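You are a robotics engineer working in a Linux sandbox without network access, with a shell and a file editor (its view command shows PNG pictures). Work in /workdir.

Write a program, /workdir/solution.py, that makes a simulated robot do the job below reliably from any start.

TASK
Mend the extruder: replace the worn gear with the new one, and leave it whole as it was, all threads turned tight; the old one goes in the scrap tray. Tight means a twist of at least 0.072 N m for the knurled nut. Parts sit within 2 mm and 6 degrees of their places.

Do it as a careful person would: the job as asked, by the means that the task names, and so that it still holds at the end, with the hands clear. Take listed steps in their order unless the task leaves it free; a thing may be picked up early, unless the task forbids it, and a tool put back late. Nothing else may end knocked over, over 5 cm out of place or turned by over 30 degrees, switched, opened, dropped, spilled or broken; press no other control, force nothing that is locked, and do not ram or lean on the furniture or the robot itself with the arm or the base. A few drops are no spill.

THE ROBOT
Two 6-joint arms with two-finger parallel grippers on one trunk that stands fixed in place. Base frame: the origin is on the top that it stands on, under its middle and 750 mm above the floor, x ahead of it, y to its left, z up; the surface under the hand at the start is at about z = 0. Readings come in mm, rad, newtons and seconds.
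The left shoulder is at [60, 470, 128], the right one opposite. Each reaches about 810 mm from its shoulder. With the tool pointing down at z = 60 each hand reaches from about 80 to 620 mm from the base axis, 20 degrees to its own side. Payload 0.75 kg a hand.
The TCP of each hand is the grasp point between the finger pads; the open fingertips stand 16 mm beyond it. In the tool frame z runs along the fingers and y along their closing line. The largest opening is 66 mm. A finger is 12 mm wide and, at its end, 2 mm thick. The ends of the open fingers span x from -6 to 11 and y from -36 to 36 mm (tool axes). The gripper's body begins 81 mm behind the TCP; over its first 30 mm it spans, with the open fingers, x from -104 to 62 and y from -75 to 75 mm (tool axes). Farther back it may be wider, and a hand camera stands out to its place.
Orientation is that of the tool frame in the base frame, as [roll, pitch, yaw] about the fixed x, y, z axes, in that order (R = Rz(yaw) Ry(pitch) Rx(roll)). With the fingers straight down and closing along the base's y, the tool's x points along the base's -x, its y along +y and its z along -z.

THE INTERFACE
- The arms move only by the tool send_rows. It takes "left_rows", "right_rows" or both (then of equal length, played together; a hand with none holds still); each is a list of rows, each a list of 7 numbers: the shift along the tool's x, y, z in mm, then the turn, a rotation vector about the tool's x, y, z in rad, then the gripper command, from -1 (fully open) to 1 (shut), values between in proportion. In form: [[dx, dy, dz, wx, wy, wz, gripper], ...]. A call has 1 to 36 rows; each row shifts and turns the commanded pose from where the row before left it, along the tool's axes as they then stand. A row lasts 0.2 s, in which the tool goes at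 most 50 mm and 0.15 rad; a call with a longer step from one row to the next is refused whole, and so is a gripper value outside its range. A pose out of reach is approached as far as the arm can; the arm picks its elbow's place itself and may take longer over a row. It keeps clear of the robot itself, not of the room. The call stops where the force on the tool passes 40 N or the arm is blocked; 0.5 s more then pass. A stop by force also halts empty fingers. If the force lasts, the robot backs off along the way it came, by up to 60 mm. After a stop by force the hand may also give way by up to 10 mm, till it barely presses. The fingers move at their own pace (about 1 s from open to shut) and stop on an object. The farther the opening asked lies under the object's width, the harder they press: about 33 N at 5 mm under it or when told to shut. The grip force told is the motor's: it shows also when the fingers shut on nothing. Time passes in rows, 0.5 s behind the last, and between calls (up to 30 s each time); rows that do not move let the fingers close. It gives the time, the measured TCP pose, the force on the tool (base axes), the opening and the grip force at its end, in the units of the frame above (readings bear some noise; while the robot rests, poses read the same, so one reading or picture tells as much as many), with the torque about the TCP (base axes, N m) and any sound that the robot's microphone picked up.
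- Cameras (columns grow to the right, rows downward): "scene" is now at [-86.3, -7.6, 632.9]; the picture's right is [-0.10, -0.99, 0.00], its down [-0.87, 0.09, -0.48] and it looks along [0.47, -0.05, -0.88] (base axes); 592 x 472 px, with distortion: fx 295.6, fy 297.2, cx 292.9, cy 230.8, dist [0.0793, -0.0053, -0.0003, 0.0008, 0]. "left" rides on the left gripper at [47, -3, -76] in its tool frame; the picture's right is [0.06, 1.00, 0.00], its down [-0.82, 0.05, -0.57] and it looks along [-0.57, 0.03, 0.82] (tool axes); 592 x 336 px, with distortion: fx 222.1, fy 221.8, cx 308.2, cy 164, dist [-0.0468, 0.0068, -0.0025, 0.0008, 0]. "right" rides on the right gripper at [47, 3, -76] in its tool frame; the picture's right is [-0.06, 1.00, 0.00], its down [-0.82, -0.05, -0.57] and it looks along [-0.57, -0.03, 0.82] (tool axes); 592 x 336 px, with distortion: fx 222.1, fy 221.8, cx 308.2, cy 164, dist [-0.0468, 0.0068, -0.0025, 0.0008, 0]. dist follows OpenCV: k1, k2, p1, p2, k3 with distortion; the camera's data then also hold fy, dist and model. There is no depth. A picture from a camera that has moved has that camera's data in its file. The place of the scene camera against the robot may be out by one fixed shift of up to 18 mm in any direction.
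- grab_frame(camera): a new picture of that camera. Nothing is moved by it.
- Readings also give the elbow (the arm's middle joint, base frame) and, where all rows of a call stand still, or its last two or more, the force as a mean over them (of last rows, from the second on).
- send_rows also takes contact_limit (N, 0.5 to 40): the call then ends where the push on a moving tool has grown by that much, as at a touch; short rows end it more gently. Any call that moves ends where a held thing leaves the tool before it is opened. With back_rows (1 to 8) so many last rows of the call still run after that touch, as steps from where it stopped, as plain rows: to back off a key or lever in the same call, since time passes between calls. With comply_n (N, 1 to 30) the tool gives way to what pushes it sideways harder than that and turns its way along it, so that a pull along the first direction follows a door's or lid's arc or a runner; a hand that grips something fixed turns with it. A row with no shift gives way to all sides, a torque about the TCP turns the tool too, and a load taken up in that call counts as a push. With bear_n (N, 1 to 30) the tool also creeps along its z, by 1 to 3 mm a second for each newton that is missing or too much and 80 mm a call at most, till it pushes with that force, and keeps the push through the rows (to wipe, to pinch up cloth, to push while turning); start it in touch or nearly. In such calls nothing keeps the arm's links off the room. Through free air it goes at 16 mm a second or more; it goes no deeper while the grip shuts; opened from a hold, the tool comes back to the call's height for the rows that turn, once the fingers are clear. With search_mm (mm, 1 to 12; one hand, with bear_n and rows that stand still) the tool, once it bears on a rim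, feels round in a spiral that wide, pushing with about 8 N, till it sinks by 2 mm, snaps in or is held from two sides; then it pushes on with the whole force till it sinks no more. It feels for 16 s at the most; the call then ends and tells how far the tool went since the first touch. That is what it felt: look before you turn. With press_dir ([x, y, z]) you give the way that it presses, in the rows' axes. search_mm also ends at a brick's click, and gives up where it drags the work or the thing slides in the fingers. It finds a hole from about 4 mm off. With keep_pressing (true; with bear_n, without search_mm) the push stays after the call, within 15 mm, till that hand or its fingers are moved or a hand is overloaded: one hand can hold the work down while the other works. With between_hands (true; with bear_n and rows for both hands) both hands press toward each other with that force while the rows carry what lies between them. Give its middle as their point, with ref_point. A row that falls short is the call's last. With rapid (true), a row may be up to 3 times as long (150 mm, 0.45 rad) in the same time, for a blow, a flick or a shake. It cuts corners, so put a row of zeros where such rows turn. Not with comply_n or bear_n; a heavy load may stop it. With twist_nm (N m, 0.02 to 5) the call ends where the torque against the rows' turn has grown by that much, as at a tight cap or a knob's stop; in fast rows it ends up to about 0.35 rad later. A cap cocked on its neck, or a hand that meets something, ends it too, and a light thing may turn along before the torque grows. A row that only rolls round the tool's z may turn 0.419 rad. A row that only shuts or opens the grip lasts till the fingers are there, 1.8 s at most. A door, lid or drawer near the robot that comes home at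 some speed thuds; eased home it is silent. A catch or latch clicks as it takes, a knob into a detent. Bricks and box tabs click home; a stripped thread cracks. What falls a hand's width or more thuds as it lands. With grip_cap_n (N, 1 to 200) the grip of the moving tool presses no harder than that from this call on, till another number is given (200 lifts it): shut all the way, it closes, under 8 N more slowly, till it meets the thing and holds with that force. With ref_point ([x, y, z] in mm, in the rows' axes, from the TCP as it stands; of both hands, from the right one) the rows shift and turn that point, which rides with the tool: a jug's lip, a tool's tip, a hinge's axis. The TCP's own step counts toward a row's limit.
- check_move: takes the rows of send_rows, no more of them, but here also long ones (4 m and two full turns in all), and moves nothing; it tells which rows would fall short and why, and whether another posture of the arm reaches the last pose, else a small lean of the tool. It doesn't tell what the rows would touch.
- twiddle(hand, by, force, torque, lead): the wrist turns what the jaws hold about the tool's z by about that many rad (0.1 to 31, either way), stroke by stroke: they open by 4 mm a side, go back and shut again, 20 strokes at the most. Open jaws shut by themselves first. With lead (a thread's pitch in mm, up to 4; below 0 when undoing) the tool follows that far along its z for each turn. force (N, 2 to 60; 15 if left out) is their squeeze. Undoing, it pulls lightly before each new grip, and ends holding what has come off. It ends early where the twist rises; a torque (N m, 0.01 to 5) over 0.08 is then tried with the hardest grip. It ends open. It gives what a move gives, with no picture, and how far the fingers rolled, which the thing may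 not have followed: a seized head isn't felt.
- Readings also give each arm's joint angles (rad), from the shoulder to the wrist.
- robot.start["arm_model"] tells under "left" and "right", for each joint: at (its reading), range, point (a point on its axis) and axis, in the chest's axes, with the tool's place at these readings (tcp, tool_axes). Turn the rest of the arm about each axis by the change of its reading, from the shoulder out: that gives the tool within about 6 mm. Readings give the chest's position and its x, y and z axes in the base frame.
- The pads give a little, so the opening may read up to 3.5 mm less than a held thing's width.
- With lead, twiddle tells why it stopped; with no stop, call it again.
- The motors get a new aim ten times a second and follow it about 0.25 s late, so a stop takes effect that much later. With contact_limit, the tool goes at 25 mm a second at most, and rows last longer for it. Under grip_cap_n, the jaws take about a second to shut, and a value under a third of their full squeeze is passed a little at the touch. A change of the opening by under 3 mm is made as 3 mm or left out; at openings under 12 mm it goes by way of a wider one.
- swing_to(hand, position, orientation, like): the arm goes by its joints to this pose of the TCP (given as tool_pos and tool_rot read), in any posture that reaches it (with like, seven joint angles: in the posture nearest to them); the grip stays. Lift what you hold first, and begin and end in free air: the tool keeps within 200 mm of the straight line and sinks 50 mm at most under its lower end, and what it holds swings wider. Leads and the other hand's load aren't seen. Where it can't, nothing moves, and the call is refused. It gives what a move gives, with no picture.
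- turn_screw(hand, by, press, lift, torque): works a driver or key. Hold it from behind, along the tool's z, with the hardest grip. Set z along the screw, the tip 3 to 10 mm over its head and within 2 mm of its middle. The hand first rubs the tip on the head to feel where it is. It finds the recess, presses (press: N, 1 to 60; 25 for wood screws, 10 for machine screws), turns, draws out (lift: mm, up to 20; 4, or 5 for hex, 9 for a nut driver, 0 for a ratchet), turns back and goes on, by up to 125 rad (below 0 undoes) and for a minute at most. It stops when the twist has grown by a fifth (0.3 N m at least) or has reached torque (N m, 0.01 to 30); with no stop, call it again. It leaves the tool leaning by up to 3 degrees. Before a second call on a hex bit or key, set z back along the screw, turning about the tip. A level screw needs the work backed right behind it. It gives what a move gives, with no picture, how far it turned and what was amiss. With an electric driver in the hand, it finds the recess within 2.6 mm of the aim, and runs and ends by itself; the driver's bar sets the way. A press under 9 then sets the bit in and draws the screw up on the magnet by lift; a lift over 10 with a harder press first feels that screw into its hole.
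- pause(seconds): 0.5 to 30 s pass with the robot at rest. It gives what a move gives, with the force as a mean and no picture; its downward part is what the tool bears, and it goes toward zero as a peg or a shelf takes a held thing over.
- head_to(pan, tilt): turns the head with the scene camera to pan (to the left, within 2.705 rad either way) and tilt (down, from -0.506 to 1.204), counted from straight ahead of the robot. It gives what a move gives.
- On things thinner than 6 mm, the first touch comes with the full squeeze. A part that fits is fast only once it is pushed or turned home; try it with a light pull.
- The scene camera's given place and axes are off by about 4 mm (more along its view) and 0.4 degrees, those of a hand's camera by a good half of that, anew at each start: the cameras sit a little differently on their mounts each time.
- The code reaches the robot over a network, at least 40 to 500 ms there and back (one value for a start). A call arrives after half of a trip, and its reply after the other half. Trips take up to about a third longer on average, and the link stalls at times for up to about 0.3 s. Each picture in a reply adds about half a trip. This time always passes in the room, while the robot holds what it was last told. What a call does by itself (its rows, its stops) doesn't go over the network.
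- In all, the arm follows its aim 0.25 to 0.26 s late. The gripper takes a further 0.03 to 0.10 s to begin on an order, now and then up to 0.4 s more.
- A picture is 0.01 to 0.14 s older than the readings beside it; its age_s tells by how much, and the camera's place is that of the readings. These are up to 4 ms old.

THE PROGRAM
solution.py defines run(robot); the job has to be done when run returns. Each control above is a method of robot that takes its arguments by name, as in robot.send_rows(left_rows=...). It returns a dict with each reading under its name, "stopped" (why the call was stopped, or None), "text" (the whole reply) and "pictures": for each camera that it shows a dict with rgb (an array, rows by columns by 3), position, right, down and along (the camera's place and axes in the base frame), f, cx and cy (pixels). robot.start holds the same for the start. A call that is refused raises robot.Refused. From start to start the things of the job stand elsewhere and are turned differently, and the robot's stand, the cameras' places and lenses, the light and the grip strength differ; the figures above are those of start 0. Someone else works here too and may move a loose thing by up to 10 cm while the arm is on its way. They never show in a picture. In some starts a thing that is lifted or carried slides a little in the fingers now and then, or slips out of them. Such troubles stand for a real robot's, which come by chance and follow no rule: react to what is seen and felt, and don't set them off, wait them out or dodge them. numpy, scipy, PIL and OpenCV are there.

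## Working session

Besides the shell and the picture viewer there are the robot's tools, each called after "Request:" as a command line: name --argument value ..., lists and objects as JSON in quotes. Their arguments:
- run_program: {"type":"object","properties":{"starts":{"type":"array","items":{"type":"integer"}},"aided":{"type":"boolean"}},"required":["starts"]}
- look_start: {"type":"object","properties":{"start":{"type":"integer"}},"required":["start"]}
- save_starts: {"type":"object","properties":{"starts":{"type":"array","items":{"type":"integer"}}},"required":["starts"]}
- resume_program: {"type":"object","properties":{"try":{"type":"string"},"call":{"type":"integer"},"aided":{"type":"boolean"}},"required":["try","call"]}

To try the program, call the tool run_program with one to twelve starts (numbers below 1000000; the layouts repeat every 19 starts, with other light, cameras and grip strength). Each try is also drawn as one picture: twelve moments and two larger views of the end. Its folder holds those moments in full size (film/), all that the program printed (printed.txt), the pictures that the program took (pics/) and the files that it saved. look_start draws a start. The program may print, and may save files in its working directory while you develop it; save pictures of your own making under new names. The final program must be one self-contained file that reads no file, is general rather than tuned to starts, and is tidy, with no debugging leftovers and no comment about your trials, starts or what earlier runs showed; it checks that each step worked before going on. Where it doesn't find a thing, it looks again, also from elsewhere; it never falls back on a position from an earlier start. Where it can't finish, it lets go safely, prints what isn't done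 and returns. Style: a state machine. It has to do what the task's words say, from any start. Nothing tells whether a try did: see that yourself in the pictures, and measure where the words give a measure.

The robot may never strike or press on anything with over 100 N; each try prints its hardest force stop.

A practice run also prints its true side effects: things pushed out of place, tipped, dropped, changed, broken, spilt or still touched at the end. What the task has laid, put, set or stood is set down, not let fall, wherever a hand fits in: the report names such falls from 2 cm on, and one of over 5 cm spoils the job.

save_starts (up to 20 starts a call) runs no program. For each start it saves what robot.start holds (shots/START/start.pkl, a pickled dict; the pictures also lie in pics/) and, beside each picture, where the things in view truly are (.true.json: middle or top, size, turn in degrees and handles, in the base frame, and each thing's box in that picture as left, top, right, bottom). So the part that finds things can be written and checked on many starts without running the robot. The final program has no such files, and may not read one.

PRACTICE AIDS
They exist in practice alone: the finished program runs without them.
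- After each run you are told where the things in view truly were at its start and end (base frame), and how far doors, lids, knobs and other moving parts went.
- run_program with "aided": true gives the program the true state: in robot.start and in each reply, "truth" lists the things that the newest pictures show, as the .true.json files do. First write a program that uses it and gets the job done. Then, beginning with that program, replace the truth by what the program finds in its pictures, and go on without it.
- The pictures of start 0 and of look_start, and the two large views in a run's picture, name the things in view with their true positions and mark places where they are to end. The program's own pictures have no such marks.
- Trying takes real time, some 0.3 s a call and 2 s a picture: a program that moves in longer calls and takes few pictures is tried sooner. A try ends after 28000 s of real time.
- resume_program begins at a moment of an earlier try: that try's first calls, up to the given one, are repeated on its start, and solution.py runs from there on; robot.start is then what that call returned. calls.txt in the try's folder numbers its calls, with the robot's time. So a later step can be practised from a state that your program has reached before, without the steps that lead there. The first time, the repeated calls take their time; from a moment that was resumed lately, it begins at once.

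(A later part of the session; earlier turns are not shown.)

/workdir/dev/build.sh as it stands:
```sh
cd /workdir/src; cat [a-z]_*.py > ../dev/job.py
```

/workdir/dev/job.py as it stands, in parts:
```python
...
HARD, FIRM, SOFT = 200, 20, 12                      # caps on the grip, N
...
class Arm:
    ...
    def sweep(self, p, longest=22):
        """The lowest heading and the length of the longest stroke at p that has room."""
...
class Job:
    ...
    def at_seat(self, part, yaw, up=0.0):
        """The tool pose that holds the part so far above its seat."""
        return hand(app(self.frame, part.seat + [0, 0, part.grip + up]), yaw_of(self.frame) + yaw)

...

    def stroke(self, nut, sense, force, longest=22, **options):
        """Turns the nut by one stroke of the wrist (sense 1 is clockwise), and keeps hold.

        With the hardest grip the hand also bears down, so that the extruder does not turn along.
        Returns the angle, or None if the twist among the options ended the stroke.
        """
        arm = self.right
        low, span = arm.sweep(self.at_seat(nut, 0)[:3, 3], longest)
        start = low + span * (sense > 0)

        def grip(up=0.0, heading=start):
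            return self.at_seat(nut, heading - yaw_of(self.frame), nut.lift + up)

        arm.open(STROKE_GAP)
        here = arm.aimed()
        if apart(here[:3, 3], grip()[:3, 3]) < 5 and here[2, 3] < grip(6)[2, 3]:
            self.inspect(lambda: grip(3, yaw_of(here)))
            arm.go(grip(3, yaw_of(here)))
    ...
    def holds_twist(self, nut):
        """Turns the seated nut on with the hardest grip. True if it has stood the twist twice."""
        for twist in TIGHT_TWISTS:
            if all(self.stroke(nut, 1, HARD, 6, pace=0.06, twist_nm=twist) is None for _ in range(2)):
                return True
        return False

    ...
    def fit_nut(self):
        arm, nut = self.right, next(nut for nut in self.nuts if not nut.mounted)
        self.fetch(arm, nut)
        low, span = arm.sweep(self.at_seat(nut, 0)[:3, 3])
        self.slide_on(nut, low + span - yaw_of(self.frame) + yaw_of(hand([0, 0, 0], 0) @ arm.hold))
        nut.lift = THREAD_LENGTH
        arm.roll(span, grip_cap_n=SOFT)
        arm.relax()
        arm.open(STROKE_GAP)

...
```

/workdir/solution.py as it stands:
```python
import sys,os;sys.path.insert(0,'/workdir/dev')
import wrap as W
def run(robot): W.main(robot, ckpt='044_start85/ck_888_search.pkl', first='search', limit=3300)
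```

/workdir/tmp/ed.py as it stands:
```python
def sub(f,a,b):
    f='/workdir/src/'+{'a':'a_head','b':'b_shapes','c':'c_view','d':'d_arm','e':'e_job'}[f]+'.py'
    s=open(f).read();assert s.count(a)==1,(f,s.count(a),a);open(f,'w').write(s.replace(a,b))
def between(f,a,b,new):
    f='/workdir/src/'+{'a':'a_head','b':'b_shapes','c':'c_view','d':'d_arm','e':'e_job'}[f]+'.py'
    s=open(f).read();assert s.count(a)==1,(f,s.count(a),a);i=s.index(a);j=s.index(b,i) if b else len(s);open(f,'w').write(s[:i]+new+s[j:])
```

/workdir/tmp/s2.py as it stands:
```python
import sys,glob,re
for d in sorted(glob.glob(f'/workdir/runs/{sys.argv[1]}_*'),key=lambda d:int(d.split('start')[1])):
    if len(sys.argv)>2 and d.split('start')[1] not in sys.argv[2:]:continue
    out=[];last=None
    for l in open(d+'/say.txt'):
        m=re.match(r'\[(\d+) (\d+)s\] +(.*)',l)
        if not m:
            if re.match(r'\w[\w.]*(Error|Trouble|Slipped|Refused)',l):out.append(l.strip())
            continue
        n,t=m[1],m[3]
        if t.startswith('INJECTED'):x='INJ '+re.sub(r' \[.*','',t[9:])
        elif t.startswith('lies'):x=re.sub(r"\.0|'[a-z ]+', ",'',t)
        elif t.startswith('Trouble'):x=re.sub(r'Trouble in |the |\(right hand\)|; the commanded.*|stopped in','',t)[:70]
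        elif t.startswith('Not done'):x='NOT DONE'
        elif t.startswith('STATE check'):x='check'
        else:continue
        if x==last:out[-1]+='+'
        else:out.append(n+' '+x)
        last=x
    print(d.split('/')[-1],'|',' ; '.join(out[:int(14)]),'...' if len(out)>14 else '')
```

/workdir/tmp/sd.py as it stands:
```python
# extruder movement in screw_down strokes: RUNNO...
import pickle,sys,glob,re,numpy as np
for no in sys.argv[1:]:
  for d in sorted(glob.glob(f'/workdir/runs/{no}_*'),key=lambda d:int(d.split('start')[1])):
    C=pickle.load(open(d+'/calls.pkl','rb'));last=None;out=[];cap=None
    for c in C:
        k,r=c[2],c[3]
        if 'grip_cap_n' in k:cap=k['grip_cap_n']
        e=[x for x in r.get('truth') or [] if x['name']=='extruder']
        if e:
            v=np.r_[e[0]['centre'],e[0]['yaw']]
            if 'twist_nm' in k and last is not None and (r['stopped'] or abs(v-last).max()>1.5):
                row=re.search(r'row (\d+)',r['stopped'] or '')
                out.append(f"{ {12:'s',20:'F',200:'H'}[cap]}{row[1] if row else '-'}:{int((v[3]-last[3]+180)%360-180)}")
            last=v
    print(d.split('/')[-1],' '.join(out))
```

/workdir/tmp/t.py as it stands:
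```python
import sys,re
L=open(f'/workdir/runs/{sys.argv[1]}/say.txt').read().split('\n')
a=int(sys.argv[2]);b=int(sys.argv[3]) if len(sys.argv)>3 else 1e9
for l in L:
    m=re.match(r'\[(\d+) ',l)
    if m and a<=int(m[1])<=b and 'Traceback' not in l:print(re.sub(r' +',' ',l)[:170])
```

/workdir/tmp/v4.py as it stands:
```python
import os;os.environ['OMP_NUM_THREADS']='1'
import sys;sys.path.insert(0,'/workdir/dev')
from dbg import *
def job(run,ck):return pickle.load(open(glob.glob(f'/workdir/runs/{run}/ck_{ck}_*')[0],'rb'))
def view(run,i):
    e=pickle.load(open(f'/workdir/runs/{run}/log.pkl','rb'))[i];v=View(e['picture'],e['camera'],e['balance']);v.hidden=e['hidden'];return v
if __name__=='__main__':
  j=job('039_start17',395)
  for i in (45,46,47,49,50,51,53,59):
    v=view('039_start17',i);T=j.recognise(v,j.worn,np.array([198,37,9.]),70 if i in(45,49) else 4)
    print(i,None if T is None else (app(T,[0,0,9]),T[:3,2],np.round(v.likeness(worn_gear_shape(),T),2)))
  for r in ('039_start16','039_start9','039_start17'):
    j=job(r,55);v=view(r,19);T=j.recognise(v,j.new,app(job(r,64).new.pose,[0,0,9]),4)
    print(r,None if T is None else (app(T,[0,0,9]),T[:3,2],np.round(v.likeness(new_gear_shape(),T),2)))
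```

```bash
cd /workdir/tmp; ls ../runs | tail -3; python s2.py 045 | fold -w 250; python sd.py 045; python t.py 045_start85 888 1400 | grep -E "STATE|recognise|grip|put|Trouble|roll|glance" | cut -c1-150 | tail -75
```

```text
044_start87
044_start88
045_start85
045_start85 | 1316 check 
045_start85 s-:-3 F15:0 H8:0 H3:0
[972 1625s] STATE rescue [('extruder', [74.0, -143.0, 46.0], -84.0, 0), ('extruder cover', [74.0, -143.0, 77.0], -85.0, 0), ('knurled nut', [143.0, -2
[978 1640s] grip [ 144.51 -252.05 14.39] z [-0.33 -0.38 -0.87] (18, 36) ease 14 righting [0.66 1.95] [('knurled nut', [143.0, -260.0, 7.0], -163.0, 18
[1011 1694s] put [ 206.58 -298.18 57.87] [-0.16 0.6 -0.79] [('extruder cover', [74.0, -143.0, 77.0], -85.0, 0), ('knurled nut', [202.0, -273.0, 9.0], 
[1011 1694s] STATE search [('extruder', [74.0, -143.0, 46.0], -84.0, 0), ('extruder cover', [74.0, -143.0, 77.0], -85.0, 0), ('knurled nut', [202.0, -
[1018 1704s] recognise ['v17'] knurled nut (array([ 196.95, -271.52, 7.15]), array([ 0., -0., 1.]), [np.float64(0.66)])
[1027 1726s] recognise ['v18', 'v19', 'v20'] knurled nut (array([ 199.04, -271.29, 7.51]), array([-0.25, 0.97, 0. ]), [np.float64(0.85), np.float64(1.
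[1027 1726s] STATE rescue [('extruder', [74.0, -143.0, 46.0], -84.0, 0), ('extruder cover', [74.0, -143.0, 77.0], -85.0, 0), ('new gear', [74.0, -143.
[1033 1738s] grip [ 201.2 -266.02 13.64] z [ 0.12 -0.49 -0.87] (18, 36) ease 33 righting [0.66 0.38] [('knurled nut', [202.0, -273.0, 9.0], -165.0, 90
[1067 1791s] put [168.6 -17.29 62.66] [ 0.53 0.31 -0.78] [('extruder cover', [74.0, -143.0, 77.0], -85.0, 0), ('knurled nut', [202.0, -5.0, 11.0], 61.
[1067 1791s] STATE search [('extruder', [74.0, -143.0, 46.0], -84.0, 0), ('extruder cover', [74.0, -143.0, 77.0], -85.0, 0), ('knurled nut', [202.0, -
[1074 1804s] recognise ['v24'] knurled nut (array([196. , -3.83, 11.21]), array([0., 0., 1.]), [np.float64(1.34)])
[1083 1825s] recognise ['v25', 'v26', 'v27'] knurled nut (array([196.12, -2.57, 11.07]), array([-0., -0., 1.]), [np.float64(1.27), np.float64(1.37), n
[1083 1825s] STATE fit_nut [('extruder', [74.0, -143.0, 46.0], -84.0, 0), ('extruder cover', [74.0, -143.0, 77.0], -85.0, 0), ('knurled nut', [202.0, 
[1087 1831s] grip [194.93 -1.86 25.06] z [ 0. 0. -1.] (18, 36) ease 44 righting [0. 0.] [('knurled nut', [202.0, -5.0, 11.0], 61.0, 0), ('knurled nut'
[1100 1854s] glance v29 True 0.94 [ 70.19 -141.26 -0.09] -83.6
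[1104 1860s] glance v30 True 0.89 [ 69.97 -141.12 0.09] -83.7
[1120 1881s] roll 2.26 lag [-0.24 -0.3 2.69] J6 23.9 M 0.06 F [-0.6 -0.9 10.6] gap 16.6 12.7
[1122 1883s] STATE screw_down [('extruder', [74.0, -143.0, 46.0], -84.0, 0), ('extruder cover', [74.0, -143.0, 77.0], -85.0, 0), ('knurled nut', [57.0
[1126 1887s] glance v31 True 0.87 [ 69.68 -141.5 -0.39] -84.0
[1128 1891s] roll -2.24 lag [ 0.25 -2.58 -0.87] J6 2.1 M -0.02 F [0.1 1.1 0.5] gap 27.5 0.2
[1134 1902s] roll 2.26 lag [ 0.11 0.45 -0.12] J6 17.2 M 0.03 F [-0.1 5.2 -0.2] gap 16.6 9.9
[1138 1906s] glance v32 True 0.85 [ 69.99 -141.59 -0.29] -83.8
[1140 1910s] roll -2.26 lag [-0.28 -0.05 1.46] J6 -3.5 M -0.04 F [-0.2 2.3 -0.9] gap 27.8 0.0
[1144 1918s] roll 2.26 lag [0.03 0.7 0.56] J6 20.6 M 0.05 F [-0.1 -0.2 -1.9] gap 17.0 10.2
[1148 1921s] glance v33 True 0.87 [ 69.91 -141.05 -0.27] -84.3
[1150 1925s] roll -2.26 lag [-0.14 -0.35 1.04] J6 2.5 M -0.03 F [-0.1 -3.8 -0.1] gap 27.8 0.0
[1153 1932s] roll 2.26 lag [-0.69 0.6 -0.17] J6 17.3 M 0.02 F [-1.1 4.9 -0.3] gap 17.0 9.6
[1157 1936s] glance v34 True 0.88 [ 69.84 -141.33 -0.27] -84.0
[1159 1940s] roll -2.26 lag [-0.81 -1.38 1.15] J6 3.8 M -0.05 F [ 0.1 1.4 -0.5] gap 28.2 0.1
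[1164 1948s] roll 2.26 lag [-0.95 1.96 1.11] J6 22.5 M 0.06 F [-1.6 0.6 -0.2] gap 16.6 10.1
[1168 1952s] glance v35 True 0.9 [ 67.77 -139.52 -0.32] -87.1
[1170 1956s] roll -2.26 lag [-1.05 0.07 -0.35] J6 -6.5 M -0.02 F [ 0.7 -2.7 -0.7] gap 27.8 0.0
[1176 1968s] roll 2.26 lag [-0.52 0.64 0.04] J6 12.4 M 0.05 F [0.4 3.3 1.3] gap 16.6 9.4
[1180 1971s] glance v36 True 0.86 [ 67.5 -139.56 -0.48] -87.0
[1182 1975s] roll -2.27 lag [-0.15 0.64 0.08] J6 -0.1 M -0.03 F [-0.6 1.7 1.4] gap 27.5 0.1
[1185 1982s] roll 2.26 lag [-0.62 1.2 -1.3 ] J6 24.5 M 0.03 F [-0.8 2. -0.3] gap 16.6 9.6
[1189 1985s] glance v37 True 0.9 [ 67.5 -139.54 -0.43] -87.0
[1191 1989s] roll -2.26 lag [-0.39 -0.57 2.94] J6 1.5 M 0.01 F [ 0.3 -1.8 -0.6] gap 27.5 0.1
[1194 1996s] roll 2.26 lag [-0.24 0.47 0.13] J6 16.2 M 0.05 F [-0.9 2.9 3. ] gap 16.6 9.3
[1198 2000s] glance v38 True 0.87 [ 67.48 -139.6 -0.3 ] -87.0
[1200 2004s] roll -2.26 lag [-0.12 1.09 1.58] J6 -1.7 M -0.06 F [-0.2 1.5 0.1] gap 27.8 0.0
[1203 2009s] roll 2.26 lag [-0.49 0.95 -0.61] J6 18.9 M 0.02 F [-0.6 2. 2.6] gap 16.6 10.2
[1207 2013s] glance v39 True 0.88 [ 67.29 -139.65 -0.56] -86.8
[1209 2017s] roll -2.26 lag [-0.08 -0.79 1.04] J6 -4.7 M -0.02 F [-0.1 1.2 0.7] gap 27.8 0.0
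[1212 2023s] roll 2.26 lag [-0.34 1.36 -1.66] J6 25.1 M 0.05 F [0.5 2.5 2.4] gap 17.0 10.0
[1216 2027s] glance v40 True 0.9 [ 67.26 -139.68 -0.65] -86.8
[1218 2031s] roll -2.26 lag [-0.45 0.53 2.11] J6 -1.6 M -0.04 F [-0.5 -1.2 0.1] gap 27.8 0.0
[1225 2043s] roll 2.26 lag [-0.39 0.75 -0.82] J6 22.9 M 0.08 F [0.4 3. 0.7] gap 17.0 9.3
[1229 2047s] glance v41 True 0.91 [ 67.16 -139.73 -0.45] -86.7
[1231 2051s] roll -2.26 lag [-0.83 0.41 2.6 ] J6 -2.3 M -0.06 F [-0.6 0.3 0.4] gap 28.2 0.1
[1237 2062s] roll 2.26 lag [-0.39 1.06 0.8 ] J6 16.0 M 0.05 F [-0.1 -1.5 -0.6] gap 16.6 10.1
[1241 2066s] glance v42 True 0.91 [ 67.41 -139.71 -0.37] -86.6
[1243 2070s] roll -2.26 lag [ 0.14 -0.09 0.51] J6 0.6 M -0.03 F [-0.8 -1.2 -1.5] gap 27.8 0.1
[1247 2081s] roll 2.26 lag [-0.13 1.26 0.9 ] J6 19.7 M 0.08 F [ 0.5 0.5 -0.3] gap 16.3 18.9
[1251 2084s] glance v43 True 0.89 [ 66.96 -139.16 -0.38] -87.2
[1253 2088s] roll -2.26 lag [-0.55 -0.1 0.63] J6 0.6 M -0.02 F [ 0.2 -3.7 -1. ] gap 28.5 0.0
[1257 2100s] roll 2.26 lag [-0.5 0.42 -1.4 ] J6 19.0 M 0.03 F [ 0. -1.6 0. ] gap 16.3 19.1
[1261 2103s] glance v44 True 0.91 [ 66.91 -139.42 -0.16] -87.0
[1263 2107s] roll -2.26 lag [-0.24 -0.2 1.37] J6 3.8 M -0.02 F [ 0.3 2.3 -0.8] gap 28.2 0.1
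[1266 2116s] roll 2.26 lag [-1.69 0.65 -1.52] J6 24.5 M 0.04 F [-0.1 -0.8 -1.6] gap 16.3 19.6
[1270 2120s] glance v45 True 0.91 [ 66.3 -139.8 -0.39] -85.8
[1272 2124s] roll -2.26 lag [0.18 0.73 2.39] J6 -5.5 M -0.05 F [ 0.4 3.5 -0.5] gap 28.5 0.0
[1275 2134s] roll 2.26 lag [-0.3 0.16 -0.8 ] J6 13.9 M 0.01 F [0.7 1. 2.6] gap 16.6 17.3
[1279 2137s] glance v46 True 0.89 [ 66.25 -139.93 -0.49] -85.9
[1281 2141s] roll -2.26 lag [-0.79 0.74 3.58] J6 -0.6 M -0.04 F [0. 0.4 0.6] gap 27.5 0.0
[1286 2155s] roll 2.26 lag [0. 0. 0.] J6 0.0 M -0.04 F [-1.3 0.4 0.7] gap 16.6 19.1
[1290 2158s] glance v47 True 0.88 [ 66.37 -140.01 -0.34] -86.2
[1292 2164s] roll -5.07 lag [ 0.53 1.85 -0.52] J6 -14.8 M -0.01 F [-0.6 2.6 -0.5] gap 27.5 0.1
[1299 2178s] roll 1.51 lag [0. 0. 0.] J6 0.0 M -0.03 F [ 0.2 -0.5 -0.5] gap 16.0 32.6
[1303 2181s] glance v48 True 0.88 [ 66.31 -139.64 0.04] -86.2
[1305 2184s] roll -0.4 lag [-0.09 1.07 2.44] J6 1.8 M -0.07 F [ 0. -2.7 -0.1] gap 28.2 0.1
[1312 2195s] roll 1.51 lag [0. 0. 0.] J6 0.0 M -0.02 F [0.5 0.5 0.6] gap 16.3 32.9
[1316 2200s] STATE check [('extruder', [71.0, -142.0, 46.0], -86.0, 0), ('extruder cover', [70.0, -142.0, 77.0], -87.0, 0), ('knurled nut', [54.0, -12
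[1320 2209s] glance v49 True 0.96 [ 66.18 -139.74 -0.18] -86.1
[1323 2215s] glance v50 True 0.95 [ 65.97 -139.7 0.05] -86.2
```

```bash
cd /workdir/tmp; python - <<'E'
from ed import *
sub('e',"def stroke(self, nut, sense, force, longest=22, **options):","def stroke(self, nut, sense, force, longest=np.inf, **options):")
sub('e','''        low, span = arm.sweep(self.at_seat(nut, 0)[:3, 3], longest)
        start = low + span * (sense > 0)
''','''        low, span = arm.sweep(self.at_seat(nut, 0)[:3, 3])
        start, span = low + span * (sense > 0), min(span, longest)
''')
sub('e',"self.stroke(nut, 1, HARD, 6, pace=0.06, twist_nm=twist)","self.stroke(nut, 1, HARD, 1.5, pace=0.06, twist_nm=twist)")
E
cd ..; sh dev/build.sh; cd tmp; python smoke.py; cd ..; cp -r src tmp/src_v8; cp dev/job.py solution.py; head -12 solution.py; grep -n "open(\|import \|print(" solution.py | grep -v "arm.open\|\.open(" 
```

```text
undefined set()
attrs set()
unused {'run', '__init__'}
long lines []
"""Mends the extruder: the worn gear is swapped for the new one and goes in the scrap tray.

The job is a state machine (class Job). Each state looks, acts, checks the outcome and names
the next state. Things are found by fitting small solid models to the edges in a picture.
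Lengths are in mm, angles in rad, and a pose is a 4 x 4 matrix in the base frame.
"""
from collections import Counter
from contextlib import suppress

import cv2
import numpy as np
from scipy.optimize import least_squares
7:from collections import Counter
8:from contextlib import suppress
10:import cv2
11:import numpy as np
12:from scipy.optimize import least_squares
13:from scipy.spatial import ConvexHull
14:from scipy.spatial.transform import Rotation
895:    def open(self, gap):
1996:        print('Not done:', '; '.join(goal for goal, is_met in goals.items() if not is_met))
2030:            print(f'Trouble in {name}: {trouble}')
```

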